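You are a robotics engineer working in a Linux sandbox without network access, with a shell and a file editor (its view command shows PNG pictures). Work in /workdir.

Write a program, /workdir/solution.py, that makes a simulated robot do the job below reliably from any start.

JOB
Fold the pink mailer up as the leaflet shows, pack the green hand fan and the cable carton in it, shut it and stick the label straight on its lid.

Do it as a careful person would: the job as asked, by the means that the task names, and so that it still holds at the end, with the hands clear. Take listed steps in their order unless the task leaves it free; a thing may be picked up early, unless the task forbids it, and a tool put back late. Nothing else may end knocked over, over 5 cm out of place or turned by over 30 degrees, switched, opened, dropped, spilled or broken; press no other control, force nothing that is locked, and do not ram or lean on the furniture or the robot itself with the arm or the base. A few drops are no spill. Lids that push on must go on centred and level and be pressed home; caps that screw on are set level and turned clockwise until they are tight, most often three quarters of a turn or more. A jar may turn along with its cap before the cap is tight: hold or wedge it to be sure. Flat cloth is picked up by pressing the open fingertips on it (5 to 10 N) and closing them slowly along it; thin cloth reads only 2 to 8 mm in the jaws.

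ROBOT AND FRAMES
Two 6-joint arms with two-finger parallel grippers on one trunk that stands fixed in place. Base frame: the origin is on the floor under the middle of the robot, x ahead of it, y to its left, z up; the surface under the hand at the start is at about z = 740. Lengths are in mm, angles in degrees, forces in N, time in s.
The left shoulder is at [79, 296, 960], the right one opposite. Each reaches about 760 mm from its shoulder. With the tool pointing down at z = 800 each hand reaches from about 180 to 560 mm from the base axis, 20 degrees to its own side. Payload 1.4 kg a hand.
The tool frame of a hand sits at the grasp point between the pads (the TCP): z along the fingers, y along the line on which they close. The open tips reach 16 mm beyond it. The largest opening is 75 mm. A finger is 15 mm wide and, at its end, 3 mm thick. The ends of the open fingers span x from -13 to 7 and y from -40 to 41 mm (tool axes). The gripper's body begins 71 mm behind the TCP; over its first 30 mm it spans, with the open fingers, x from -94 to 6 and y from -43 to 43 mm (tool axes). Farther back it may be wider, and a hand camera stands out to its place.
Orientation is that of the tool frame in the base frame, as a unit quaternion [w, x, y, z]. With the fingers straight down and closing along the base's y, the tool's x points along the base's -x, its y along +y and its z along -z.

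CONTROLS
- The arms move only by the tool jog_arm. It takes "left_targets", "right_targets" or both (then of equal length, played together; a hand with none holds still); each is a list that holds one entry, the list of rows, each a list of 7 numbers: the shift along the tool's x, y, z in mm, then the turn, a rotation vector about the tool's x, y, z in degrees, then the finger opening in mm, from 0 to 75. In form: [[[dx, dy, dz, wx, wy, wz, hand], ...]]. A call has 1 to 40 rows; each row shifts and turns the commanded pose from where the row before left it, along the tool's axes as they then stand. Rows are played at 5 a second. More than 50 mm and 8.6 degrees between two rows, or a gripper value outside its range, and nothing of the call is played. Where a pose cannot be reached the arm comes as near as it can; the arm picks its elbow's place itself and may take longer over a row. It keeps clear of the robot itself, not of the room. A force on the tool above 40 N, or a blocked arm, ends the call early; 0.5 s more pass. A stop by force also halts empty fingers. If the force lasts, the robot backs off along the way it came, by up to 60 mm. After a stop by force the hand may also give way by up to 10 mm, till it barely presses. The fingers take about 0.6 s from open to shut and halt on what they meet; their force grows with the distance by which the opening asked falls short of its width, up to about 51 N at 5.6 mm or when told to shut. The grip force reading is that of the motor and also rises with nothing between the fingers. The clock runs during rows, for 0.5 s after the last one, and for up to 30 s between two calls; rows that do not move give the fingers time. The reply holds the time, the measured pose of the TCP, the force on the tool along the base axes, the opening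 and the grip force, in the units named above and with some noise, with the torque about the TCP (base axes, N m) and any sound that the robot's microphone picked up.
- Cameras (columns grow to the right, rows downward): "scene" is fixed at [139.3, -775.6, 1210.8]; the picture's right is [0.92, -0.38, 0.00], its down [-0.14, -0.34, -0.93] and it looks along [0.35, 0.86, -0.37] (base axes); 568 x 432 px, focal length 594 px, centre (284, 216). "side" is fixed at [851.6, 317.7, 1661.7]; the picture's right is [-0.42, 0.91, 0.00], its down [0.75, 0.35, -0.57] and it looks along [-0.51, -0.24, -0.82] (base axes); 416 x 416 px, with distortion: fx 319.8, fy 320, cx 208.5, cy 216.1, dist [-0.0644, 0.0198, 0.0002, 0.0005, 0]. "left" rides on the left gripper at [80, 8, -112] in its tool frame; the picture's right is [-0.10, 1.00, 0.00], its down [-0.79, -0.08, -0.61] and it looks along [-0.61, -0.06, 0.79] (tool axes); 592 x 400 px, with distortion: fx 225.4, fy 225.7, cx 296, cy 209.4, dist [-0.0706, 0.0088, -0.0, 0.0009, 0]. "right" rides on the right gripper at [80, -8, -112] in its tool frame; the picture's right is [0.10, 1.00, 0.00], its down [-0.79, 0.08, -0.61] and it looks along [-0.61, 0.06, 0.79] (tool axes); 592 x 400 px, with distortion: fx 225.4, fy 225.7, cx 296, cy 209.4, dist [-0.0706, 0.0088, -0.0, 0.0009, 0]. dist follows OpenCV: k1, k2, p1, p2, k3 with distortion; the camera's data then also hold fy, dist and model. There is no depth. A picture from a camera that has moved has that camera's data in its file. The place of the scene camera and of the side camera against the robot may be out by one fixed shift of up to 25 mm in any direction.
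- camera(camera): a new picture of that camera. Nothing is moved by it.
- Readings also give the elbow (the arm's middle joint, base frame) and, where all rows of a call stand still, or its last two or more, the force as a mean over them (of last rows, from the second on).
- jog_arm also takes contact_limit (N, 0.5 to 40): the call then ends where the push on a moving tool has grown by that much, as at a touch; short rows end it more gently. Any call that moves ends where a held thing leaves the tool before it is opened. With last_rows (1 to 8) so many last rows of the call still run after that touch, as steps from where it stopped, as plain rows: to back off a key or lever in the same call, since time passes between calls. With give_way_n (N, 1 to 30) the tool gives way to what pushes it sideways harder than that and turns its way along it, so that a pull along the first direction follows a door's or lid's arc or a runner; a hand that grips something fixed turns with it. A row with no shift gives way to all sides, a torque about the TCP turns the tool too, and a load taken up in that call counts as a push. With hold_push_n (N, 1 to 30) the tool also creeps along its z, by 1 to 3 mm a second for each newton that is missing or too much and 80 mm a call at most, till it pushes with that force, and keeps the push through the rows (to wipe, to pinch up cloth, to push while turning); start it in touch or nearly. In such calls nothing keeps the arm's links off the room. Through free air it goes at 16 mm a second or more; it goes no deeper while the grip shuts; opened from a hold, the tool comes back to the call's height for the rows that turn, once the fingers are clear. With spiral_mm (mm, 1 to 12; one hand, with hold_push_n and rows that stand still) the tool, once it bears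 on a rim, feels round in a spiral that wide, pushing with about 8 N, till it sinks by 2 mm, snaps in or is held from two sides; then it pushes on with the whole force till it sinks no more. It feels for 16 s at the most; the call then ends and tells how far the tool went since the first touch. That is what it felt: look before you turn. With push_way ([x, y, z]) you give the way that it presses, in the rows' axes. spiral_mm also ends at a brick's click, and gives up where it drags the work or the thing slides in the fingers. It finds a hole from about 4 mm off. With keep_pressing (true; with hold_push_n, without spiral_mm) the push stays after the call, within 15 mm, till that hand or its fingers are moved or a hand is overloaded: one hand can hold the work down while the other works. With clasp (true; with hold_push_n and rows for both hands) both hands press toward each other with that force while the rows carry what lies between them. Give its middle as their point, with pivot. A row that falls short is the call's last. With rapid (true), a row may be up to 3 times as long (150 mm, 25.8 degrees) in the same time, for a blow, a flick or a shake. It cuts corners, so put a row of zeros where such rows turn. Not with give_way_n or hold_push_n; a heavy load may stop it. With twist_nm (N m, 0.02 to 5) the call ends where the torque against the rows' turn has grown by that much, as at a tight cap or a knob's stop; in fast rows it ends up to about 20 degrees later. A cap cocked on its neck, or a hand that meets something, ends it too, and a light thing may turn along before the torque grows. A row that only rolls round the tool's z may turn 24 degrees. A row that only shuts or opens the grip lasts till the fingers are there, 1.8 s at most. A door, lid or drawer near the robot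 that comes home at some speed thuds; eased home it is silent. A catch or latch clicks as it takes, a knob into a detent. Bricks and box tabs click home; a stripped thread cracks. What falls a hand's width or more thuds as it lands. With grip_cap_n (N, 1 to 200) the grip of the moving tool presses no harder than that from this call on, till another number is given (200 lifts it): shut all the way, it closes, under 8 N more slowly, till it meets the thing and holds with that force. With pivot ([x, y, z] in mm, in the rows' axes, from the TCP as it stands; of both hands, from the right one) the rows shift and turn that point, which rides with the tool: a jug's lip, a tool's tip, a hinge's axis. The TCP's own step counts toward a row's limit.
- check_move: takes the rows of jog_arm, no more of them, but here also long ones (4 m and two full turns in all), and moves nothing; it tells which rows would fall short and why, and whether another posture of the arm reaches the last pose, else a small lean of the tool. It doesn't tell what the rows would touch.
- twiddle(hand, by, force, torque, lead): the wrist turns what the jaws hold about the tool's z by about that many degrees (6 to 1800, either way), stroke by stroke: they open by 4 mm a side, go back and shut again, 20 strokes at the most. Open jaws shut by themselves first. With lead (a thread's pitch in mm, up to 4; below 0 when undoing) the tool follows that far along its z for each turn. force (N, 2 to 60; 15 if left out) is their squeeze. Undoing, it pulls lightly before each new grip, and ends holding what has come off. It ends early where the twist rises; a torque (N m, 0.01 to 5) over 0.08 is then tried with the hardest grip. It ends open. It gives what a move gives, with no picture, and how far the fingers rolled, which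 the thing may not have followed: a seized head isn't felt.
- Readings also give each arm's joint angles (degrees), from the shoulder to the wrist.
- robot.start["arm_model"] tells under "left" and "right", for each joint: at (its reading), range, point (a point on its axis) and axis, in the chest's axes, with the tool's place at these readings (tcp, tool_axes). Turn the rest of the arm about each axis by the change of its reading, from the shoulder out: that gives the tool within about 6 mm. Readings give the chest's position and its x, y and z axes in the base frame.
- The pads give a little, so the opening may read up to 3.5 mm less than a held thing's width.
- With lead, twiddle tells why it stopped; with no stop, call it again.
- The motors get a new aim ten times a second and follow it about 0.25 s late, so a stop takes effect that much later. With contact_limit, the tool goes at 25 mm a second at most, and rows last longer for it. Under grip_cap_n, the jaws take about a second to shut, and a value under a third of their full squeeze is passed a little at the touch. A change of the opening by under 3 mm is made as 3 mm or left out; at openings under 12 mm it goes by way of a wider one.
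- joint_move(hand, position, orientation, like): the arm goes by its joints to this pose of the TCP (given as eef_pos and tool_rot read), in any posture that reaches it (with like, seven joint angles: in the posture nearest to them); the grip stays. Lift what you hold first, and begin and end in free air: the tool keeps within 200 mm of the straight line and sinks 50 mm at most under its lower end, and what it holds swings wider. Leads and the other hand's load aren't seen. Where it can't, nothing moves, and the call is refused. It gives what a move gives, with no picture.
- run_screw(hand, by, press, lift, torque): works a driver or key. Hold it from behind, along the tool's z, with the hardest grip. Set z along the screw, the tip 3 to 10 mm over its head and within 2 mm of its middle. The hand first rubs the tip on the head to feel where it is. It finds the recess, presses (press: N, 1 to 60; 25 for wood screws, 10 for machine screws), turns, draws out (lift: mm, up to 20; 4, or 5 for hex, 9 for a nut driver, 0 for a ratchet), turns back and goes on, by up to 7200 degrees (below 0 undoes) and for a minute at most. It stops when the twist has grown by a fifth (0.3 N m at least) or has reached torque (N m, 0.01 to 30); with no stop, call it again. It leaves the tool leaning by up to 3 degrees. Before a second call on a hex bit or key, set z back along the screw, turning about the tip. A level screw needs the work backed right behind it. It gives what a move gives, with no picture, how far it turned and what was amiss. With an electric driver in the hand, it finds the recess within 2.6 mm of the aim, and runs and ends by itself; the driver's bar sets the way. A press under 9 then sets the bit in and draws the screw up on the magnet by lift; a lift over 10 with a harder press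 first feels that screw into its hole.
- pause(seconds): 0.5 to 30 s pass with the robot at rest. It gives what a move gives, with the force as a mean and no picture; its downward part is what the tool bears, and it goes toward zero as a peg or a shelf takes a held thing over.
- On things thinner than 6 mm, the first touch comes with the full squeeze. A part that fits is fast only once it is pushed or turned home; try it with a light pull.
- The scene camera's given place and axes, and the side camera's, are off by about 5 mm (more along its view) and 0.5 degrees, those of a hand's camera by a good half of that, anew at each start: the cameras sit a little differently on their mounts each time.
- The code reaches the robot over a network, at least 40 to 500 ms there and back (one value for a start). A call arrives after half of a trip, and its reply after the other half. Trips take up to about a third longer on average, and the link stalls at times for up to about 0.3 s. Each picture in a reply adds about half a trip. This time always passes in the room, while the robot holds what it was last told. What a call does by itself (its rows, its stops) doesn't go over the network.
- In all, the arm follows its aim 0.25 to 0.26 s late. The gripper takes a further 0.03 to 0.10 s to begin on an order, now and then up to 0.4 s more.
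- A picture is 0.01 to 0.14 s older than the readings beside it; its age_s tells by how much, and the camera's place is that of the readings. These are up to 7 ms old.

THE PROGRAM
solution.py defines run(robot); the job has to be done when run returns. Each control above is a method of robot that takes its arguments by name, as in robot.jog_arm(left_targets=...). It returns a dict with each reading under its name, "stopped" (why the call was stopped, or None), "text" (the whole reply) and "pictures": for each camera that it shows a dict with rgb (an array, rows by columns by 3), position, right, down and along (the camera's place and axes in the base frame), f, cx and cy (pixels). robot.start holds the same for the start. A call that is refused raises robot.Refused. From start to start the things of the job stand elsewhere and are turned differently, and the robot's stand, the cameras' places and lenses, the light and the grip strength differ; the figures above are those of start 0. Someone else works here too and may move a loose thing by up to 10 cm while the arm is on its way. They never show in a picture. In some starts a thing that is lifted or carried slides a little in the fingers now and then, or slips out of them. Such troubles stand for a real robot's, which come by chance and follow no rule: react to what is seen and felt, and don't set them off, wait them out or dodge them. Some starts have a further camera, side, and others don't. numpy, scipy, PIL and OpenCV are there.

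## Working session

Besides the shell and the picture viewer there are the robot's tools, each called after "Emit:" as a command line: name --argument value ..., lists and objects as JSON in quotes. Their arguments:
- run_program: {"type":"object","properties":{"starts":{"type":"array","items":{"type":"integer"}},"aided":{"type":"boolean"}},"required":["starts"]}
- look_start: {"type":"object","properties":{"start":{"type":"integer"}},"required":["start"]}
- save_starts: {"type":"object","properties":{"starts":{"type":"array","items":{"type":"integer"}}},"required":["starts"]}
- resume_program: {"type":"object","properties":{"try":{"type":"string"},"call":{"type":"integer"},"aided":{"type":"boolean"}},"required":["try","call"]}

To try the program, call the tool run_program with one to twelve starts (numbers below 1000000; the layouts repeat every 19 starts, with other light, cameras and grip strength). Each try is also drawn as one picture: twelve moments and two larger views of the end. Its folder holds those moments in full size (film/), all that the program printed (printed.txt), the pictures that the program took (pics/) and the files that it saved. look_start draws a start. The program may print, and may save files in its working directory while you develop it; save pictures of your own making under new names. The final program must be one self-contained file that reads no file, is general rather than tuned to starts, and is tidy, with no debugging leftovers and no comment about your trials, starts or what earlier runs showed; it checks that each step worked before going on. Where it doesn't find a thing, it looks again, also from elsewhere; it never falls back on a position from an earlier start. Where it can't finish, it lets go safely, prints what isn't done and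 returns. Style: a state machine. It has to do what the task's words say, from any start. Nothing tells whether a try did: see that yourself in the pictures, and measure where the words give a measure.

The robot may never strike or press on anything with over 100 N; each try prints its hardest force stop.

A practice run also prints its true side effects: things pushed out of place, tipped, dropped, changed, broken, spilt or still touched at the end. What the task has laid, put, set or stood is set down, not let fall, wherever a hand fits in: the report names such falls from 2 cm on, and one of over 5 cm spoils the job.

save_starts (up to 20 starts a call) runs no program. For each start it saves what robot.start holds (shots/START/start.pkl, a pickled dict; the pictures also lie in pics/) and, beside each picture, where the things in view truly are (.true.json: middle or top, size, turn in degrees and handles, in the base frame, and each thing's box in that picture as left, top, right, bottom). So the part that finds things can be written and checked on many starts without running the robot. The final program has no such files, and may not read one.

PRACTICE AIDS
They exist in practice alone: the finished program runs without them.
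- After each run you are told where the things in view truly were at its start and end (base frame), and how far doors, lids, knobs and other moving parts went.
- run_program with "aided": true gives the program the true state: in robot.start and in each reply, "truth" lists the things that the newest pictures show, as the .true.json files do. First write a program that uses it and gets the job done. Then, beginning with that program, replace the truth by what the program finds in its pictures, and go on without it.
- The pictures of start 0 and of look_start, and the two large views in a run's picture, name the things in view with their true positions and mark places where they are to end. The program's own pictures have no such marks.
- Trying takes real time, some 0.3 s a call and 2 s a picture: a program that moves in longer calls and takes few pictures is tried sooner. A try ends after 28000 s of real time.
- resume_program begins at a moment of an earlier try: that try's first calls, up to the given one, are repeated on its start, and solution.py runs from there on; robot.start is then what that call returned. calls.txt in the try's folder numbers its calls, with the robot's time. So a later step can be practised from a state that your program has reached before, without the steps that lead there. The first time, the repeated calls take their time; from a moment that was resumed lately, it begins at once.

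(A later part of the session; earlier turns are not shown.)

```bash
cd /workdir; cat p/f_ways.py p/j_job.py
```

```text
# ---------------------------------------------------------------- ways of the left hand in the mailer's frame

FINGER_CORNERS = np.array([(x, y, z) for z in np.arange(16, -20, -3.)
                           for x in (7, np.interp(z, [-20, 16], [-38, -8]))
                           for y in (0, np.interp(z, [-20, 16], [7.3, 3]))])


def along(x, table):
    """Interpolate the other columns of a table by its first."""
    table = np.array(table, float)
    return [np.interp(x, table[:, 0], column) for column in table.T[1:]]


def against(panel, angles, spot, R, grip=0., finger=-1, force=0., within=False):
    """A finger that touches the outer face of a panel, or the inner, its tip near a spot of the flat outline."""
    T = panel_poses(EYE, angles)[panel]
    if within:
        T = T @ shift(z=CARD) @ np.diag([1., 1, -1, 1])
    point, inward = apply(T, [*spot, 0]), T[:3, 2]
    fingers = [finger] if grip else [1, -1]
    corners = np.vstack([(FINGER_CORNERS + [0, grip / 2, 0]) * [1, s, 1] for s in fingers])
    flat = apply(inv(T) @ way(point, R, grip, pad(grip, finger)).pose, corners)
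    touching = inside(PANELS[panel].outline, flat[:, :2]) | (corners[:, 2] == TIP[2])
    return way(point - inward * flat[touching, 2].max(), R, grip, pad(grip, finger), inward * force)


def pinching(panel, angles, spot, tail, grip=0.):
    """Fingers about a panel, with the tool's tail toward an azimuth in the panel's plane."""
    z, y = -np.array([cosd(tail), sind(tail), 0]), np.array([0, 0, -1.])
    return Way(panel_poses(EYE, angles)[panel] @ pose(np.c_[np.cross(y, z), y, z], (*spot, CARD / 2)), grip)


class Edge(NamedTuple):
    """A panel's cut edge, by which a pad can lift it about a hinge."""
    panel: str
    hinge: str
    spot: tuple
    push: float
    top: float

    def way(self, rise, push=0., away=0., depth=0.):
        """The pad at the edge, so far along its arc, pushing toward the hinge and bearing the fold."""
        fold = PANELS[self.hinge]
        arm = [*self.spot, -1] - fold.hinge
        R = rot('x', np.degrees(rise / arm[1]))
        lift = np.interp(rise, [0, 2.7, 14], [-3, 0, 1.6 * (push > 0)])
        return way(fold.hinge + R @ arm + [0, away, 0], lean(90, 12, 180), 50, pad(50, 1) - [0, 0, depth], R @ [0, -push, lift])


WING_EDGE = Edge('wing', 'left wing', (208, 168), 11, 63)
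FLAP_EDGE = Edge('inner', 'left top', (0, 267), 8, 80)
HOLD_LID = way((195, 85, CARD), lean(165, 15, 180), force=(0, -4, -20))
HOLD_FRONT = way((-85, 40, CARD), lean(180, 4, 90), force=(.5, 0, -14))
HOLD_BASE = way((-15, 30, CARD), lean(150, 12, 110), force=(0, 0, -20))
HOLD_FLAP = way((0, 177, CARD), lean(100, 28, 175), force=(0, 0, -20))


def at_edge(spot, camera, push=0.):
    """Shut fingertips on the table that press sideways against the blank's left edge."""
    R = lean(90, 3, camera)
    corners = np.array([(x, y, TIP[2]) for x in (-8, 7) for y in (-3, 3)])
    return way((*spot, -1), R, 0, corners[(corners @ R[1]).argmin()], (0, -push, 0))


def under_lid(angle, out=0.):
    """Shut fingers under the lid's left corner; they slide toward the back wall as it goes over."""
    R = lean(*along(angle, [(15, 102, 62, 180), (40, 104, 62, 180), (70, 92, 58, 180), (100, 88, 48, 180),
                            (135, 70, 18, 110)]))
    spot = along(angle, [(20, 247, 86), (45, 236, 86), (60, 236, 86), (115, 195, 65), (135, 150, 50)])
    return against('lid', {**FLAT, 'back': angle}, spot, R).moved(shift(y=out))


def on_back_wall(angle, force):
    w = against('back', {**FLAT, 'back': angle}, (126, 45), lean(60, 12, 105))
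    return w._replace(force=rot('y', 18) @ [0, 0, -force])


def wing_pinch(front=0., back=0., grip=0.):
    """The wing swivels in a light grip while the lid swings up, with the front wall flat on the table."""
    tail = np.interp(.7 * front + back, [0, 40, 60, 80], [97, 95, 85, 70])
    tipped = inv(panel_poses(EYE, {**FLAT, 'front': front})['front'])
    return pinching('left wing', {**FLAT, 'back': back, 'left wing': 45}, (205, 153), tail, grip).moved(tipped)


def on_front_wall(angle, force=0.):
    """The outer pad reaches a little past the front wall's top edge."""
    tilt, grip, Y = along(angle, [(30, 10, 50, -50), (100, 18, 30, -50)])
    slope = max(angle, 90 - tilt)
    edge = apply(panel_poses(EYE, {**FLAT, 'front': angle})['front'], (-136.5, Y, 0))
    push = np.clip(angle + 10, 55, 160)
    return way(edge + [11 * cosd(slope), 0, -11 * sind(slope)], lean(180, tilt, 90), grip, pad(grip, -1),
               (force * sind(push), 0, force * cosd(push)))


EAR_LEANS = {'front': [(-20, 108, 34, 226), (60, 120, 42, 230), (120, 115, 44, 228), (165, 100, 46, 212)],
             'back': [(0, 60, 28, 186), (30, 85, 41, 195), (60, 115, 48, 210), (90, 145, 48, 212),
                      (120, 178, 44, 210), (165, 185, 44, 205)]}


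def on_ear(wall, wall_angle, angle):
    """Shut fingertips low on the ear, where they hardly bear on its wall."""
    ear = f'left {wall} ear'
    return against(ear, {**FLAT, wall: wall_angle, ear: angle}, (79 if wall == 'back' else -79, 157),
                   lean(*along(angle, EAR_LEANS[wall])))


def on_wing(angle):
    return against('left wing', {**FLAT, 'back': 89, 'left wing': angle}, (205, 156), lean(150, 40, 210), within=True)


def astride(inner, z, outer, tilt=0, back=31, down=0.):
    """Fingers at the left side, leaning back from the lid: Y and height of the inner pad's end, Y of the outer one's."""
    grip = float(np.clip((outer - inner) / cosd(tilt), 0, 75))
    return way((-8, inner, z), rot('y', -back) @ lean(90, tilt, 180), grip, pad(grip, -1), (0, 0, -down))


HOLD_SIDE = way((-25, 158, CARD), lean(105, 30, 185), force=(0, 0, -18))
HOLD_WALL = way((-2, 110, 34), rot('y', -32) @ lean(90, 0, 180), force=(0, 0, -11))
ASIDE = way((0, 200, 120), lean(90, 20, 180))
HOLD_TOP = way((-8, 109, 79), lean(170, 8, 90), force=(0, 0, -20))


FLAP_UP = [astride(Y, z, 0, *tilts) for Y, z, *tilts in (
    (286, 5, 45, 10), (262, 5, 45, 10), (250, 18, 46, 10), (242, 45, 48, 12), (212, 88, 48, 20), (175, 115, 42),
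    (133, 127, 28), (100, 124, 18), (76, 114, 16))]
FLAP_OVER = [astride(76, 114, Y, 16) for Y in (95, 115, 135, 148)] + [
    astride(Y, z, outer, tilt, down=2) for Y, z, outer, tilt in ((60, 104, 133, 14), (51, 90, 124, 10), (48, 77, 121, 5))]
FLAP_IN = [astride(Y, z, outer, down=down) for Y, z, outer, down in (
    (49, 62, 120, 2.5), (55, 48, 119, 2.5), (65, 36, 119, 2.5), (78, 30, 118, 2), (92, 28, 118, 1), (106, 28, 114, 0))]

# ---------------------------------------------------------------- the job

def sided(hand, w):
    return w if hand == 'left' else w.mirrored()


class Job:
    def __init__(self, robot):
        self.robot = robot
        self.tracker = Tracker(robot.start)
        self.arms = Arms(robot, self.tracker)
        self.holding = dict.fromkeys(HANDS)
        self.others = []

    @property
    def box(self):
        return self.tracker.box()

    def angle(self, hinge):
        return self.tracker.angles()[hinge]

    def obstacles(self):
        return FURNITURE + self.others + mailer_blocks(self.box, self.tracker.angles())

    def placed(self, hand, w):
        """A way of the left hand in the mailer's frame, as it is for this hand in the room."""
        return sided(hand, w).moved(self.box)

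    def goto(self, hand, w):
        self.arms.travel(hand, self.placed(hand, w), self.obstacles())

    def do(self, hand, ways, step=12., **options):
        self.arms.follow({hand: [self.placed(hand, w) for w in ways]}, step, **options)

    def hold(self, hand, w):
        """Press the mailer down with shut fingers."""
        if self.holding[hand] is w:
            return
        self.let_go(hand)
        if w is HOLD_WALL:
            self.goto(hand, Way(shift(z=62) @ w.pose, 40))
            self.do(hand, [Way(w.pose, 40)] + [Way(w.pose)] * 7 + [w], 10, grip_cap_n=20)
        else:
            self.goto(hand, Way(shift(z=25) @ w.pose))
            self.do(hand, [Way(shift(z=-1) @ w.pose), w], 10)
        self.holding[hand] = w
        self.show(hand, 'hold', '')  # dev

    def let_go(self, hand):
        if self.holding[hand] is not None:
            here = Way(self.arms.where(hand))
            if self.holding[hand] is HOLD_WALL:
                wide = here.gripping(36)
                self.arms.follow({hand: [here, wide, wide, wide, wide.moved(shift(z=65))]}, grip_cap_n=200)
            else:
                self.arms.follow({hand: [here, here.moved(shift(z=30))]})
            self.holding[hand] = None

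    def calibrate(self):
        tracker, start = self.tracker, self.robot.start
        for hand in HANDS:
            pic, reading = start['pictures'][hand], read_pose(start, hand)
            found = find_blank(pic, tracker.camera(hand, reading))
            if hand == 'left':
                for i, spread in enumerate((30, 30, 5)):
                    tracker.loosen(tracker.BOX.start + i, spread, found[i])
            tracker.update(hand, reading, 75, pic, (16, 12, 8, 5, 3, 3), found)
        self.bias = tracker.x[42:45] - np.array(self.robot.tbox)[[0, 1, 3]]; self.bias[2] = 0  # dev
        for w in (way((0, 150, 110), lean(90, 40, 180), 75), way((40, 170, 90), lean(0, 5, 100), 75),
                  way((-30, 110, 90), lean(90, 10, 140), 75)):
            for hand in HANDS:
                self.goto(hand, w)
                self.look(hand)

    def ease(self, hand, ways):
        """The least room, in degrees to a joint's end or in mm to the surroundings, along ways in the room."""
        Q = np.array([ik(hand, w.pose) for w in ways])
        gaps = clearances(*arm_balls(hand, Q, max(w.grip for w in ways)), FURNITURE[1:] + self.others)
        return min(joint_margin(Q).min(), gaps.min())

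    def drag(self, goal, spots):
        """Slide the mailer toward a pose, clamped between two fingertips."""
        path = [blend(self.box, goal, t) for t in np.linspace(0, 1, 7)]

        def best(hand, spot):
            options = [sided(hand, at_edge(spot, camera, 3.5)) for camera in (180, 205, 230, 255)]
            return max(((self.ease(hand, [w.moved(T) for T in path]), w) for w in options), key=lambda o: o[0])

        plans = [{h: best(h, spot) for h in HANDS} for spot in spots]
        plan = max(plans, key=lambda p: min(20, *(ease for ease, _ in p.values())))
        print('ease', [[round(e) for e, _ in p.values()] for p in plans])  # dev
        fingers = {h: w for h, (_, w) in plan.items()}

        def off(hand, out, up):
            return Way(self.box @ shift(0, out * SIDE[hand], up) @ fingers[hand].pose)

        for hand in HANDS:
            self.let_go(hand)
            self.arms.travel(hand, off(hand, 10, 30), self.obstacles())
            self.look(hand)
        path = [blend(self.box, goal, t) for t in np.linspace(0, 1, 7)]
        ways = {h: [off(h, 9, 8), off(h, 8, -3), w.moved(path[0])] for h, w in fingers.items()}
        self.arms.follow(ways, 8)
        self.arms.follow({h: [w.moved(T) for T in path] for h, w in fingers.items()}, 12)
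        lead = dict.fromkeys(HANDS, np.zeros(3))
        for _ in range(4):
            lags = [(goal @ w.pose - self.arms.where(h))[:2, 3] for h, w in fingers.items()]
            print('lag', lags, self.folds(''))  # dev
            lags = [np.array([lag[0], np.mean(lags, 0)[1], 0]) for lag in lags]
            if max(map(norm, lags)) < 4:
                break
            lead = {h: lead[h] + lag for h, lag in zip(HANDS, lags)}
            self.arms.follow({h: [w.moved(shift(*lead[h]) @ goal)] for h, w in fingers.items()}, 6)
        here = {h: Way(self.arms.where(h)) for h in HANDS}
        self.arms.follow({h: [w.moved(shift(0, 8 * SIDE[h], up)) for up in (0, 35)] for h, w in here.items()})
        for hand in HANDS:
            self.look(hand)
        self.show('left', 'drag', '')  # dev

    def edge_height(self, hand, edge):
        T = panel_poses(EYE, self.tracker.angles())[f'{hand} {edge.panel}']
        return apply(T, (edge.spot[0], edge.spot[1] * SIDE[hand], 0))[2]

    def lift_edge(self, hand, edge, enough):
        """Press a pad against a cut edge and carry the panel up by it, till the fold has taken a set."""
        for _ in range(4):
            rest = self.edge_height(hand, edge)
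            rest *= rest > 4
            depth = min(rest, 9)
            self.goto(hand, Way(shift(z=28) @ edge.way(rest, 0, 10, depth).pose, 50))
            self.look(hand)
            push = edge.push * (1 - depth / 20)
            self.do(hand, [Way(shift(z=12) @ edge.way(rest, 0, 8, depth).pose, 50), edge.way(rest, 0, 5, depth),
                           edge.way(rest, push, 0, depth)], 8)
            for rise in (3, 9):
                self.do(hand, [edge.way(rest + rise, push, 0, depth)], 3)
            self.do(hand, [edge.way(rise, push * np.interp(rise, [35, 80], [1, .45]), 0, depth)
                           for rise in np.arange(rest + 11, edge.top + 1, 4)], 8)
            self.show(hand, 'lifted')  # dev
            back = [edge.way(.5 * edge.top, .4 * push, 0, depth), Way(edge.way(.35 * edge.top, 0, 14, depth).pose, 50)]
            self.do(hand, back + [back[-1].moved(shift(z=30))])
            self.look(hand, f'{hand} {edge.panel}')
            self.show(hand, f'off {self.edge_height(hand, edge):.0f}')  # dev
            if self.edge_height(hand, edge) > enough:
                return
        raise Trouble(f'the {hand} {edge.panel} would not come up')

    def raise_wall(self, wall, top):
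        """Take the wing between the pads and swing the lid up about the front wall's fold or the back wall's."""
        pinch = wing_pinch()
        low = lambda Y, z: way((205, Y, z), pinch.pose[:3, :3], 40, pad(40, 1))
        self.goto('left', low(186, 25))
        self.look('left')
        self.do('left', [low(180, 3), low(140, 3), low(128, 20)], 10)
        self.do('left', [Way(pinch.pose @ shift(y=1.5 - grip / 2), grip) for grip in (30, 20, 10)] + [pinch] * 8, grip_cap_n=9)
        self.show('left', 'pinch')  # dev
        self.do('left', [wing_pinch(**{wall: a}) for a in np.linspace(0, top / 2, 4)])
        self.show('left', 'raised')  # dev
        self.do('left', [wing_pinch(**{wall: a}) for a in np.linspace(top / 2, top, 4)])
        self.show('left', 'raised')  # dev
        back = [wing_pinch(**{wall: a}) for a in np.linspace(top, .4 * top, 5)]
        self.do('left', back)
        wide = Way(back[-1].pose @ shift(y=15), 40)
        self.do('left', [back[-1].gripping(40), wide, wide, wide.backed(45)], grip_cap_n=200)
        self.show('left', 'open')  # dev
        if wall == 'front':
            self.arms.follow({'left': [Way(shift(y=45) @ self.arms.where('left'), 40)]})
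            self.let_go('right')
        self.look('left', wall, 'lid')
        self.show('left', 'off')  # dev

    def crease_back_wall(self):
        rest = self.angle('back') + .6 * self.angle('lid')
        self.goto('left', under_lid(rest - 11, 105))
        self.look('left')
        self.do('left', [under_lid(a) for a in np.linspace(rest - 11, 135, 11)] + [on_back_wall(135, 3)], 15)
        self.show('left', 'over')  # dev
        self.do('left', [on_back_wall(148, 16)])
        self.robot.pause(seconds=6)
        self.robot.camera(camera='scene'); self.show('left', 'pressed')  # dev
        back = [under_lid(a) for a in np.linspace(135, 68, 7)]
        self.do('left', [on_back_wall(135, 3)] + back + [under_lid(68, 105)], 15)
        self.look('left', 'back', 'lid')
        self.show('left', 'off')  # dev

    def crease_front_wall(self):
        rest = self.angle('front')
        start = on_front_wall(rest).moved(shift(x=-10))
        self.goto('left', start.moved(shift(z=20)))
        self.look('left')
        self.do('left', [start] + [on_front_wall(a, np.interp(a, [30, 60], [4.5, 3])) for a in np.linspace(rest, 135, 14)])
        self.show('left', 'over')  # dev
        self.do('left', [on_front_wall(150, 15)])
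        self.robot.pause(seconds=6)
        self.robot.camera(camera='scene'); self.show('left', 'pressed')  # dev
        back = [on_front_wall(a) for a in (140, 120, 100, 80, 66)]
        self.do('left', back + [back[-1].moved(shift(z=35))])
        self.look('left', 'front')
        self.show('left', 'off')  # dev

    def fold_ear(self, hand, wall):
        wall_angle, rest = self.angle(wall), self.angle(f'{hand} {wall} ear')
        start = on_ear(wall, wall_angle, rest - 12)
        self.goto(hand, start.moved(shift(0, 25, 15)))
        self.look(hand)
        self.do(hand, [on_ear(wall, wall_angle, a) for a in np.linspace(rest - 12, 165, 15)])
        back = [on_ear(wall, wall_angle, a).moved(shift(z=30 * (wall == 'back'))) for a in (145, 125, 105, 85, 62)]
        self.do(hand, back + [back[-1].backed(50)])
        self.look(hand, f'{hand} {wall} ear', wall)
        self.show(hand, 'off')  # dev

    def right_walls(self, hand):
        start = on_front_wall(62).moved(shift(x=-6))
        self.goto(hand, start.moved(shift(z=20)))
        self.do(hand, [start, on_front_wall(80, 1), on_front_wall(92, 1), on_front_wall(80), start, start.moved(shift(z=30))], 5)
        self.look(hand, 'front')
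        self.show(hand, 'righted')  # dev
        self.goto(hand, under_lid(66, 105))
        self.look(hand)
        self.do(hand, [under_lid(a) for a in (66, 80, 88, 88, 80)] + [under_lid(76, 105)], 8)
        self.look(hand, 'back')
        self.show(hand, 'righted')  # dev

    def flatten_wing(self):
        start = on_wing(self.angle('left wing') + 14)
        self.goto('left', start)
        self.look('left')
        self.do('left', [start] + [on_wing(a) for a in (10, -10, -35)], 8)
        self.peek('left', 'flat', 'back lid Lwin')  # dev
        self.do('left', [on_wing(a) for a in (-10, 10, 25)])
        self.look('left', 'left wing')
        self.show('left', 'off')  # dev

    def squeeze(self, hand, **options):
        """Shut the fingers where they are; returns the opening."""
        for _ in range(2):
            self.arms.play({hand: [(self.arms.aim[hand], 0)] * 4}, **options)
        return self.arms.width(hand)

    def roll_side(self, hand):
        other = OTHER[hand]
        self.goto(hand, FLAP_UP[0].moved(shift(z=25)))
        self.do(hand, FLAP_UP, 10)
        self.peek(hand, 'pushed')  # dev
        self.do(hand, FLAP_OVER, 8)
        self.peek(hand, 'level')  # dev
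        self.do(hand, FLAP_IN[:-1], 5)
        for grip in (9, 8, 9.8, 6.5):
            shut = astride(110 - grip / 2, 30, 110 + grip / 2)
            self.do(hand, [shut.gripping(16)] * 2 + [shut] * 5)
            self.peek(hand, f'shut {self.arms.width(hand)} {self.arms.reply[hand + "_grasp_force"]}', 'Rout Rtop Rinn')  # dev
            low = shut.moved(shift(z=-10))._replace(force=np.array([4., 0, -14]))
            self.do(hand, [low] * 3, 10)
            self.peek(hand, f'down {self.arms.reply[hand + "_grasp_force"]}', 'front Rout Rtop Rinn')  # dev
            self.do(hand, [low._replace(force=np.zeros(3))], 10)
        if self.arms.width(hand) > 16:
            raise Trouble('the side wall is jammed')
        self.do(hand, [astride(110, 24, 0)] + [astride(95, 27, 125)] * 3 + [astride(95, 98, 125)], grip_cap_n=200)
        self.peek(hand, 'off')  # dev
```

```bash
cd /workdir; cat p/c_track.py p/d_plan.py p/x_dev.py p/y_exp.py
```

```text
# ---------------------------------------------------------------- pictures

def camera_pose(pic):
    U, _, V = np.linalg.svd(np.array([pic['right'], pic['down'], pic['along']]).T)
    return pose(U @ V, pic['position'])


def project(pic, points):
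    """Pixels of points given in the camera's frame."""
    z = np.maximum(points[..., 2], 1e-3)
    x, y = np.clip(points[..., 0] / z, -2.2, 2.2), np.clip(points[..., 1] / z, -2.2, 2.2)
    if 'dist' in pic:
        k1, k2, p1, p2, k3 = pic['dist']
        r2 = x * x + y * y
        f = 1 + k1 * r2 + k2 * r2 ** 2 + k3 * r2 ** 3
        x, y = x * f + 2 * p1 * x * y + p2 * (r2 + 2 * x * x), y * f + p1 * (r2 + 2 * y * y) + 2 * p2 * x * y
    return np.stack([pic['f'] * x + pic['cx'], pic.get('fy', pic['f']) * y + pic['cy']], -1)


def pinkness(rgb):
    return rgb[..., 0].astype(np.float32) - rgb[..., 1]


def edge_search(image, pixels, normals, radius):
    """Strongest fall of the image along each normal: its place, its size, the values before and after."""
    steps = np.arange(-radius - 3, radius + 3.1, .25)
    line = pixels[:, None] + steps[None, :, None] * normals[:, None]
    values = map_coordinates(image, [line[..., 1], line[..., 0]], order=1, cval=np.nan)
    fall = np.nan_to_num(values[:, :-8] - values[:, 8:])
    best = fall[:, 8:-8].argmax(1) + 8
    rows = np.arange(len(best))
    near = best[:, None] + np.arange(-5, 6)
    weight = np.maximum(fall[rows[:, None], near] - .4 * fall[rows, best][:, None], 0) + 1e-9
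    offset = (steps[4:-4][near] * weight).sum(1) / weight.sum(1)
    return pixels + offset[:, None] * normals, fall[rows, best], values[rows, best - 4], values[rows, best + 12]


def image_normals(pic, points, tangents):
    pixels = project(pic, points)
    return pixels, unit((project(pic, points + tangents) - pixels)[:, ::-1] * [1, -1])


def outline_samples():
    """Points along every panel's outline: place, outward normal, panel number, whether on a fold."""
    samples = []
    for number, (name, panel) in enumerate(PANELS.items()):
        edges = np.roll(panel.outline, -1, 0) - panel.outline
        sense = np.sign((panel.outline[:, 0] * edges[:, 1] - panel.outline[:, 1] * edges[:, 0]).sum())
        for k, (corner, edge) in enumerate(zip(panel.outline, edges)):
            length = norm(edge)
            if length > 6 and not (name.endswith('inner') and k in (3, 7)):
                normal = [*unit([edge[1], -edge[0]]) * sense, 0]
                samples += [([*corner + t * edge, CARD / 2], normal, number, k in panel.folds)
                            for t in np.linspace(3 / length, 1 - 3 / length, max(1, int(length / 4.5)))]
    return [np.array(column) for column in zip(*samples)]


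EDGE_POINTS, EDGE_NORMALS, EDGE_PANELS, EDGE_IS_FOLD = outline_samples()
FINGER_OUTLINE = np.array([[-45.1, 0, -41.2], [-10.3, 0, 10.1], [6.8, 0, 13.2], [6.8, 2.25, 13.2],
                           [7.2, 6.65, -13.7], [7.8, 23.1, -55]])


def finger_samples(width):
    """Points and tangents on the fingers' outline as the hand camera sees it."""
    points, tangents = [], []
    for s in (1, -1):
        for k, parts in ((0, np.linspace(.35, .9, 6 * (width > 20))), (2, [.5, .5]),
                         (3, np.linspace(.12, .85, 7)), (4, np.linspace(.08, .85, 12))):
            edge = FINGER_OUTLINE[k + 1] - FINGER_OUTLINE[k]
            points += [(FINGER_OUTLINE[k] + t * edge + [0, width / 2, 0]) * [1, s, 1] for t in parts]
            tangents += [unit(edge) * [s, 1, s]] * len(parts)
    return np.array(points), np.array(tangents)


def twist(A, B):
    D = B @ inv(A)
    return np.r_[cv2.Rodrigues(D[:3, :3])[0].ravel(), D[:3, 3]]


def blank_template(yaw, step):
    image = np.zeros((int(720 / step),) * 2, np.uint8)
    for panel in PANELS.values():
        corners = (panel.outline @ rot('z', yaw)[:2, :2].T)[:, ::-1] + 360
        cv2.fillPoly(image, [np.int32(corners / step * 16)], 1, shift=4)
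    return image.astype(np.float32)


def find_blank(pic, camera, step=4.):
    """x, y and yaw of the flat blank."""
    pink = pinkness(pic['rgb'])
    X, Y = np.meshgrid(np.arange(-200, 1000, step), np.arange(-700, 700, step), indexing='ij')
    points = apply(inv(camera), np.stack([X, Y, np.full_like(X, TABLE + CARD)], -1))
    pixels = project(pic, points).astype(np.float32)
    votes = cv2.remap((pink > 18).astype(np.float32) - (pink < -12), pixels[..., 0], pixels[..., 1], cv2.INTER_LINEAR)
    votes *= (np.exp(-norm(points) / 250) * (points[..., 2] > 30)).astype(np.float32)
    found = []
    for yaw in np.arange(-45, 46, 3.):
        match = cv2.matchTemplate(votes, blank_template(yaw, step), cv2.TM_CCORR)
        i = np.unravel_index(match.argmax(), match.shape)
        found.append((match[i], X[i] + 360, Y[i] + 360, yaw))
    return np.array(max(found)[1:])


class Tracker:
    """A Kalman filter over the errors of both arms and hand cameras, the mailer's pose and its folds."""
    ARM = {'left': slice(0, 21), 'right': slice(21, 42)}
    BOX = slice(42, 48)
    FOLDS = slice(48, 48 + len(HINGES))

    def __init__(self, start):
        self.x = np.zeros(self.FOLDS.stop)
        spread = np.full(len(self.x), 1e-3)
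        for part in self.ARM.values():
            self.x[part][17:] = .04, .1, .6, 1.05
            spread[part] = (1.5, 1.5, 1.5, 3, 3, 2.5,  # joint offsets
                            .25, .25, .25, 2, 2, 4,  # camera mount
                            8, 8, 4, .7, .7,  # shift and tilt of the arm's foot
                            .04, .06, .25, .3)  # sag per N m
        self.P = np.diag(spread ** 2)
        self.mounts = {h: inv(read_pose(start, h)) @ camera_pose(start['pictures'][h]) for h in HANDS}

    def index(self, hinge):
        return self.FOLDS.start + HINGES.index(hinge)

    def loosen(self, i, spread, value=None):
        self.P[i, :] = self.P[:, i] = 0
        self.P[i, i] = spread ** 2
        if value is not None:
            self.x[i] = value

    def box(self, x=None):
        b = (self.x if x is None else x)[self.BOX]
        return on_table(*b[:4]) @ pose(from_rotvec([b[4], b[5], 0]))

    def angles(self, x=None):
        return dict(zip(HINGES, (self.x if x is None else x)[self.FOLDS]))

    @staticmethod
    def foot(hand, errors):
        R = from_rotvec([*errors[15:17], 0])
        return pose(R, shoulder(hand) - R @ shoulder(hand) + errors[12:15])

    def true_pose(self, hand, reading, x=None):
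        errors = (self.x if x is None else x)[self.ARM[hand]]
        q = ik(hand, reading)
        return self.foot(hand, errors) @ fk(hand, q + errors[:6] + np.r_[0, errors[17:], 0] * gravity_torque(hand, q))

    def command(self, hand, T):
        """The reading at which the tool is truly at T."""
        errors = self.x[self.ARM[hand]]
        q = ik(hand, inv(self.foot(hand, errors)) @ T) - errors[:6]
        sag = np.r_[0, errors[17:], 0]
        return fk(hand, q - sag * gravity_torque(hand, q - sag * gravity_torque(hand, q)))

    def mount(self, hand, x=None):
        errors = (self.x if x is None else x)[self.ARM[hand]]
        return self.mounts[hand] @ pose(from_rotvec(errors[6:9]), errors[9:12])

    def camera(self, hand, reading):
        return self.true_pose(hand, reading) @ self.mount(hand)

    def update(self, hand, reading, width, pic, radii=(10, 7, 5, 3, 3), guess=None):
        n = len(self.x)
        pink, dark = pinkness(pic['rgb']), -pic['rgb'].astype(np.float32).mean(2)
        information = np.zeros((n + 6, n + 6))
        information[:n, :n] = np.linalg.inv(self.P)
        information[n:, n:] = np.diag(np.array([.12, .12, .12, .7, .7, .5]) ** -2)
        prior = np.r_[self.x, np.zeros(6)]
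        z = prior.copy()
        if guess is not None:
            z[self.BOX][:3] = guess

        def camera(z):
            T = self.true_pose(hand, reading, z)
            return pose(from_rotvec(z[n:n + 3]) @ T[:3, :3], T[:3, 3] + z[n + 3:]) @ self.mount(hand, z)

        def twists(f, indices):
            J, T = np.zeros((6, n + 6)), f(z)
            for i in indices:
                J[:, i] = twist(T, f(z + .01 * (np.arange(n + 6) == i))) / .01
            return J

        def wrenches(C, points, normals):
            pixels = project(pic, apply(inv(C), points))
            g = np.stack([((project(pic, apply(inv(C), points + .1 * e)) - pixels) * normals).sum(1) / .1
                          for e in np.eye(3)], 1)
            return np.c_[np.cross(points, g), g]

        own = np.arange(n)[self.ARM[hand]]
        by_camera = twists(camera, np.r_[own, n:n + 6])
        by_mount = twists(lambda z: self.mount(hand, z), own[6:12])
        for radius in radii:
            C, poses = camera(z), panel_poses(self.box(z), self.angles(z))
            T = np.array(list(poses.values()))[EDGE_PANELS]
            points = np.einsum('nij,nj->ni', T[:, :3, :3], EDGE_POINTS) + T[:, :3, 3]
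            outward, up = np.einsum('nij,nj->ni', T[:, :3, :3], EDGE_NORMALS), T[:, :3, 2]
            points += up * np.sign(((C[:3, 3] - points) * up).sum(1))[:, None] * CARD / 2
            seen = apply(inv(C), points)
            pixels, normals = image_normals(pic, seen, np.cross(outward, up) @ C[:3, :3])
            normals *= np.sign(((project(pic, apply(inv(C), points + outward)) - pixels) * normals).sum(1))[:, None]
            found, fall, before, after = edge_search(pink, pixels, normals, radius)
            good = (fall > 25) & (after < -8) & (before > 18) & (seen[:, 2] > 20) & ~EDGE_IS_FOLD
            W = wrenches(C, points[good], normals[good])
            error = ((pixels - found) * normals).sum(1)[good]
            J = W @ (twists(self.box, np.arange(n)[self.BOX]) - by_camera)
            for hinge in HINGES:
                axis = poses[hinge][:3, :3] @ PANELS[hinge].axis
                turn = np.radians(np.r_[axis, np.cross(apply(poses[hinge], PANELS[hinge].hinge), axis)])
                J[:, self.index(hinge)] = W @ turn * np.array([hinge in lineage(p) for p in PANELS])[EDGE_PANELS[good]]
            sigma = np.full(len(error), max(.8, radius / 4))
            used = good.sum()

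            points, tangents = finger_samples(width)
            M = self.mount(hand, z)
            pixels, normals = image_normals(pic, apply(inv(M), points), tangents @ M[:3, :3])
            found, fall, _, _ = edge_search(dark, pixels, normals, min(radius, 8))
            beyond = found + 2.5 * normals
            good = (fall > 30) & (map_coordinates(pink, beyond.T[::-1], order=1) > 18)
            error = np.r_[error, ((pixels - found) * normals).sum(1)[good]]
            J = np.r_[J, -wrenches(M, points[good], normals[good]) @ by_mount]
            sigma = np.r_[sigma, np.full(good.sum(), max(.6, radius / 4))]

            step = np.zeros(n + 6)
            for _ in range(4):
                weight = 1 / (sigma ** 2 + (error + J @ step) ** 2)
                hessian = J.T @ (J * weight[:, None]) + information
                step = -np.linalg.solve(hessian, J.T @ (error * weight) + information @ (z - prior))
            z = z + step
        self.x, self.P = z[:n], np.linalg.inv(hessian)[:n, :n]
        return used, np.median(np.abs(error + J @ step)) if len(error) else 9.


# ---------------------------------------------------------------- clearance and free paths

class Block(NamedTuple):
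    """A box-shaped obstacle: the pose of its middle and half its size."""
    pose: np.ndarray
    half: np.ndarray


def block(T, low, high):
    low, high = np.array(low, float), np.array(high, float)
    return Block(T @ shift(*(low + high) / 2), (high - low) / 2)


FURNITURE = [block(EYE, (-500, -1500, 0), (1500, 1500, TABLE)),
             block(EYE, (-200, -450, 790), (150, 450, 850)),
             block(EYE, (20, 260, 850), (100, 340, 990)),
             block(EYE, (20, -340, 850), (100, -260, 990)),
             block(EYE, (-100, -35, 850), (0, 35, 1800))]

# Balls (x, y, z, radius) that fill one finger, the tool, and the links by their joint's number.
FINGER_BALLS = np.array([(3, 1, 12, 4), (-5, 1, 11, 4), (2, 1, 3, 5), (-11, 1, 3, 5), (1, 1, -8, 6),
                         (-20, 1, -8, 6), (0, 3, -20, 8), (-15, 3, -20, 8), (-31, 3, -21, 8),
                         (-2, 6, -35, 10), (-25, 6, -35, 10), (-47, 6, -36, 10), (-6, 11, -52, 14),
                         (-31, 11, -52, 14), (-56, 11, -53, 14), (-81, 11, -58, 14)], float)
TOOL_BALLS = np.array([(x, y, -70, 15) for x in (-82, -57, -31, -6) for y in (-33, -11, 11, 33)]
                      + [(-44, 0, z, 31) for z in (-105, -130, -155, -180)]
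                      + [(x, 0, -121, 8) for x in (0, 15, 30, 45, 60)]
                      + [(87, y, -121, 18) for y in (-9, 9)], float)
LINK_BALLS = {2: np.array([(-60, 0, z, 38) for z in (40, 85, 130, 175, 215)], float),
              3: np.array([(-50, 0, 74, 34), (-80, 0, 74, 34), (0, -14, 0, 36), (0, 14, 0, 36),
                           (-42, 0, 42, 27)], float)}
NO_LOAD = np.zeros((0, 4))


def arm_balls(hand, Q, grip, load=NO_LOAD):
    """Centres (posture, ball, 3) and radii of the balls that fill an arm and what it holds."""
    joints = chain(hand, np.atleast_2d(Q))
    finger = FINGER_BALLS + [0, grip / 2, 0, 0]
    tool = np.vstack([finger, finger * [1, -1, 1, 1], TOOL_BALLS, load]) + [*WRIST_TO_TCP, 0]
    parts = {5: tool, **LINK_BALLS}
    centres = [joints[j][0][:, None] + balls[:, :3] @ joints[j][2].transpose(0, 2, 1)
               for j, balls in parts.items()]
    return np.concatenate(centres, 1), np.concatenate([balls[:, 3] for balls in parts.values()])


def mailer_blocks(base, angles):
    blocks = []
    for name, T in panel_poses(base, angles).items():
        outline = PANELS[name].outline
        parts = [outline[[0, 2, -1]], outline[3:7]] if name.endswith('wing') else [outline]
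        blocks += [block(T, (*part.min(0), 0), (*part.max(0), CARD)) for part in parts]
    return blocks


def clearances(centres, radii, blocks, other=None):
    """Distance (posture, obstacle) from the balls to each block and, last, to the other arm's balls."""
    gaps = []
    for b in blocks:
        d = np.abs((centres - b.pose[:3, 3]) @ b.pose[:3, :3]) - b.half
        gaps.append((norm(np.maximum(d, 0)) + np.minimum(d.max(-1), 0) - radii).min(-1))
    if other is not None:
        theirs = other[0][0]
        square = (centres ** 2).sum(-1)[..., None] + (theirs ** 2).sum(-1) - 2 * centres @ theirs.T
        gaps.append((np.sqrt(np.abs(square)) - radii[:, None] - other[1]).min((1, 2)))
    return np.stack(gaps, -1)


def find_path(hand, start, goal, gaps, margin=18.):
    """Postures that lead from start to goal; gaps(postures) gives their clearances."""
    def marks(Q):
        p, _, R = chain(hand, np.atleast_2d(Q))[-1]
        return np.hstack([p + R @ (WRIST_TO_TCP + v) for v in (TIP, (87, 0, -121), (-44, 0, -190))]) / 3 ** .5

    ends = np.array([start, goal])
    end_marks, end_gaps = marks(ends), gaps(ends)

    def free(Q):
        away = norm(marks(Q)[:, None] - end_marks)
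        needed = np.minimum(margin, (end_gaps - 2 + .2 * away[..., None]).min(1))
        return (gaps(Q) > needed).all(1)

    def passable(a, b):
        steps = int(max(norm(marks(a) - marks(b))[0] / 9, np.abs(a - b).max() / 3)) + 2
        return free(np.linspace(a, b, steps)).all()

    if passable(start, goal):
        return [start, goal]
    random = np.random.default_rng(0)
    nodes = []
    for end in ends:
        T = fk(hand, end)
        nodes += [ik(hand, shift(z=up) @ T @ shift(z=-back)) for up in (0, 40, 90, 160) for back in (0, 40, 90)][1:]
    for spread in (30, 60, 100):
        for _ in range(110):
            T = fk(hand, start + np.clip(random.uniform(-.3, 1.3), 0, 1) * (goal - start))
            step = random.normal((-.2, .4 * SIDE[hand], .8), .8) * spread
            nodes.append(ik(hand, shift(*step) @ T @ pose(from_rotvec(random.normal(0, spread / 8, 3)))))
    nodes = np.array(nodes)
    nodes = nodes[joint_margin(nodes) > 3]
    nodes = np.vstack([ends, nodes[free(nodes)]])
    M = marks(nodes)
    cost = 30 + norm(M[:, None] - M)
    cost += cost ** 2 / 600
    known = set()
    for _ in range(1500):
        before = dijkstra(cost, indices=1, return_predecessors=True)[1]
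        if before[0] < 0:
            break
        route = [0]
        while route[-1] != 1:
            route.append(before[route[-1]])
        for i, j in zip(route, route[1:]):
            if (i, j) not in known and not passable(nodes[i], nodes[j]):
                cost[i, j] = cost[j, i] = np.inf
                break
            known.add((i, j))
        else:
            path = [0]
            while path[-1] != 1:
                later = route[route.index(path[-1]) + 1:]
                path.append(next(j for j in later[::-1] if j == later[0] or passable(nodes[path[-1]], nodes[j])))
            return list(nodes[path])
    raise Trouble(f'no free way for the {hand} arm')


# ================================================================ development only
import pickle, glob, copy, os, traceback
np.set_printoptions(suppress=True, precision=1, linewidth=200)
SHORT = {h: (h[0].upper() + {'front ear': 'fe', 'back ear': 'be'}.get(h.split(' ', 1)[1], h.split()[-1][:3]) if ' ' in h else h) for h in HINGES}
LONG = {v: k for k, v in SHORT.items()}


def truth_of(reply):
    out = {}
    for t in reply.get('truth', []):
        n = t['name'].replace('pink mailer ', '')
        for a, b in ((' wall top', ' top'), (' lid wing', ' wing'), (' wall', ''), (' flap', ''), ('pink mailer', 'box'), ('green hand ', ''), ('cable ', '')):
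            n = n.replace(a, b)
        out[n] = t
    return out


class Spy:
    def __init__(s, robot):
        s.robot, s.start, s.Refused, s.n, s.log, s.ang, s.seen, s.tbox, s.things, s.job, s.snaps = robot, robot.start, getattr(robot, 'Refused', Exception), 0, [], dict(FLAT), set(), None, {}, None, {}
        s.note(robot.start)
        if RESUME: s.start = dict(s.start, pictures=pickle.load(open('/workdir/shots/2/start.pkl', 'rb'))['pictures'])

    def note(s, r):
        tr = truth_of(r); s.seen = set(tr); s.things.update(tr)
        s.ang = {k: tr[k]['now'] if k in tr and 'now' in tr[k] else s.ang[k] for k in HINGES}
        if 'box' in tr: s.tbox = [*tr['box']['centre'], wrap(tr['box']['yaw'] + 90), tr['box']['tilt']]

    def __getattr__(s, name):
        def call(**kw):
            r = getattr(s.robot, name)(**kw); s.n += 1; s.note(r); j = s.job
            ex = [x for x in r['text'].split('\n') if x and not x.startswith(('left_', 'right_', 'time', 'chest', 'stops so', 'left joints', 'right joints'))]
            if ex and name != 'camera': print('  NOTE', s.n, ex)
            s.log.append(dict(n=s.n, call=name, kw=kw if name == 'camera' else None, r=r, ang=s.ang, seen=s.seen, tbox=s.tbox, x=j.tracker.x.copy(), P=j.tracker.P.astype(np.float64) if name == 'camera' else None, aim=dict(j.arms.aim), rows=kw, arms=j.arms.reply if name == 'camera' else None))
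            if name == 'camera': s.log[-1]['arms'] = {k: v for k, v in j.arms.reply.items() if k != 'pictures'}
            return r
        return call


class Dev(Job):
    def snapshot(s, tag=''):
        spy = s.robot; skip = ('robot', 'tracker', 'arms')
        plain = lambda o: {k: ({a: b for a, b in v.items() if a != 'pictures'} if k == 'reply' else v) for k, v in o.__dict__.items() if k not in skip}
        spy.snaps[spy.n] = freeze(copy.deepcopy(dict(job=plain(s), tracker=plain(s.tracker), arms=plain(s.arms), spy={k: getattr(spy, k) for k in ('n', 'ang', 'tbox', 'things')})))
        if tag: print(f'== {tag} @{spy.n} t={s.arms.reply["time_s"]:.0f}', s.folds())

    def restore(s, run, n):
        d = thaw(pickle.load(open(glob.glob(f'/workdir/runs/{run}_*')[0] + '/snaps.pkl', 'rb'))[n])
        s.__dict__.update(d['job']); s.tracker.__dict__.update(d['tracker']); s.arms.__dict__.update(d['arms']); s.robot.__dict__.update(d['spy'])

    def folds(s, names=None):
        spy = s.robot; names = [LONG[k] for k in names.split() if k != 'box'] if names is not None else [k for k in HINGES if abs(spy.ang[k]) > 2.5]
        return ' '.join(f"{SHORT[k]}={spy.ang[k]:.0f}{'' if k in spy.seen else '?'}" for k in names) + f" box{[round(v) for v in spy.tbox] if spy.tbox else ''}"

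    def show(s, hand, tag='', names=None):
        a = s.arms; B = inv(s.box); p = apply(B @ a.where(hand), TIP); e = p - apply(B @ s.tracker.true_pose(hand, a.aim[hand]), TIP); r = lambda v: np.round(v).astype(int)
        print(f"#{s.robot.n} {tag} {hand[0]}{r(p)} e{r(e)} F{r(a.reply[hand + '_ft_force'])} w{a.width(hand):.0f}", s.folds(names)); s.snapshot()

    def peek(s, hand, tag='', names=None):
        spy = s.robot; seen = set()
        for cam in (hand, OTHER[hand], 'side', 'scene')[:2 if QUICK else 4]: spy.camera(camera=cam); seen |= spy.seen
        spy.seen = seen; H = hand[0].upper(); s.show(hand, tag, names or f'front back {H}fe {H}be {H}win {H}out {H}top {H}inn')

    def look(s, hand, *need):
        "truth-assisted"
        spy, t = s.robot, s.tracker; pic = spy.camera(camera=hand)['pictures'][hand]
        for cam in ('scene', 'side'):
            if {'box', *need} - spy.seen: seen = spy.seen; spy.camera(camera=cam); spy.seen |= seen
        for k in HINGES: t.loosen(t.index(k), .4 if k in spy.seen else 5, spy.ang[k])
        tb = np.array(spy.tbox)[[0, 1, 3]] + s.bias; moved = np.abs(tb - t.x[42:45]) > [2.5, 2.5, 1.2]
        for k in range(3): t.loosen(42 + k, [1., 1., .4][k], tb[k] if moved.any() else None) if moved.any() else None
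        t.P[42:45, 42:45] += np.diag([.5, .5, .2]) ** 2
        t.update(hand, s.arms.reading(hand), s.arms.width(hand), pic)
        for k in HINGES: t.x[t.index(k)] = spy.ang[k]


TUPLES = {c.__name__: c for c in (Way, Block)}
def freeze(o):
    if type(o).__name__ in TUPLES: return {'__t': type(o).__name__, 'v': freeze(list(o))}
    if isinstance(o, dict): return {k: freeze(v) for k, v in o.items()}
    return [freeze(v) for v in o] if isinstance(o, list) else o
def thaw(o):
    if isinstance(o, dict): return TUPLES[o['__t']](*thaw(o['v'])) if '__t' in o else {k: thaw(v) for k, v in o.items()}
    return [thaw(v) for v in o] if isinstance(o, list) else o


def run(robot):
    spy = Spy(robot); j = spy.job = Dev(spy)
    if RESUME: j.restore(*RESUME); j.holding = {h: w and next(v for k, v in globals().items() if k.startswith('HOLD_') and norm(v.point - w.point) < 15) for h, w in j.holding.items()}
    try: experiment(j)
    except Trouble as e: print('TROUBLE', spy.n, e, [f.name for f in traceback.extract_tb(e.__traceback__)][1:])
    finally:
        if not DRY: j.snapshot('end'); pickle.dump(spy.log, open('log.pkl', 'wb')); pickle.dump(spy.snaps, open('snaps.pkl', 'wb'))
DRY = QUICK = False
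RESUME=('067',146)
def experiment(j):
    global QUICK; QUICK=True
    j.roll_side('right')
```

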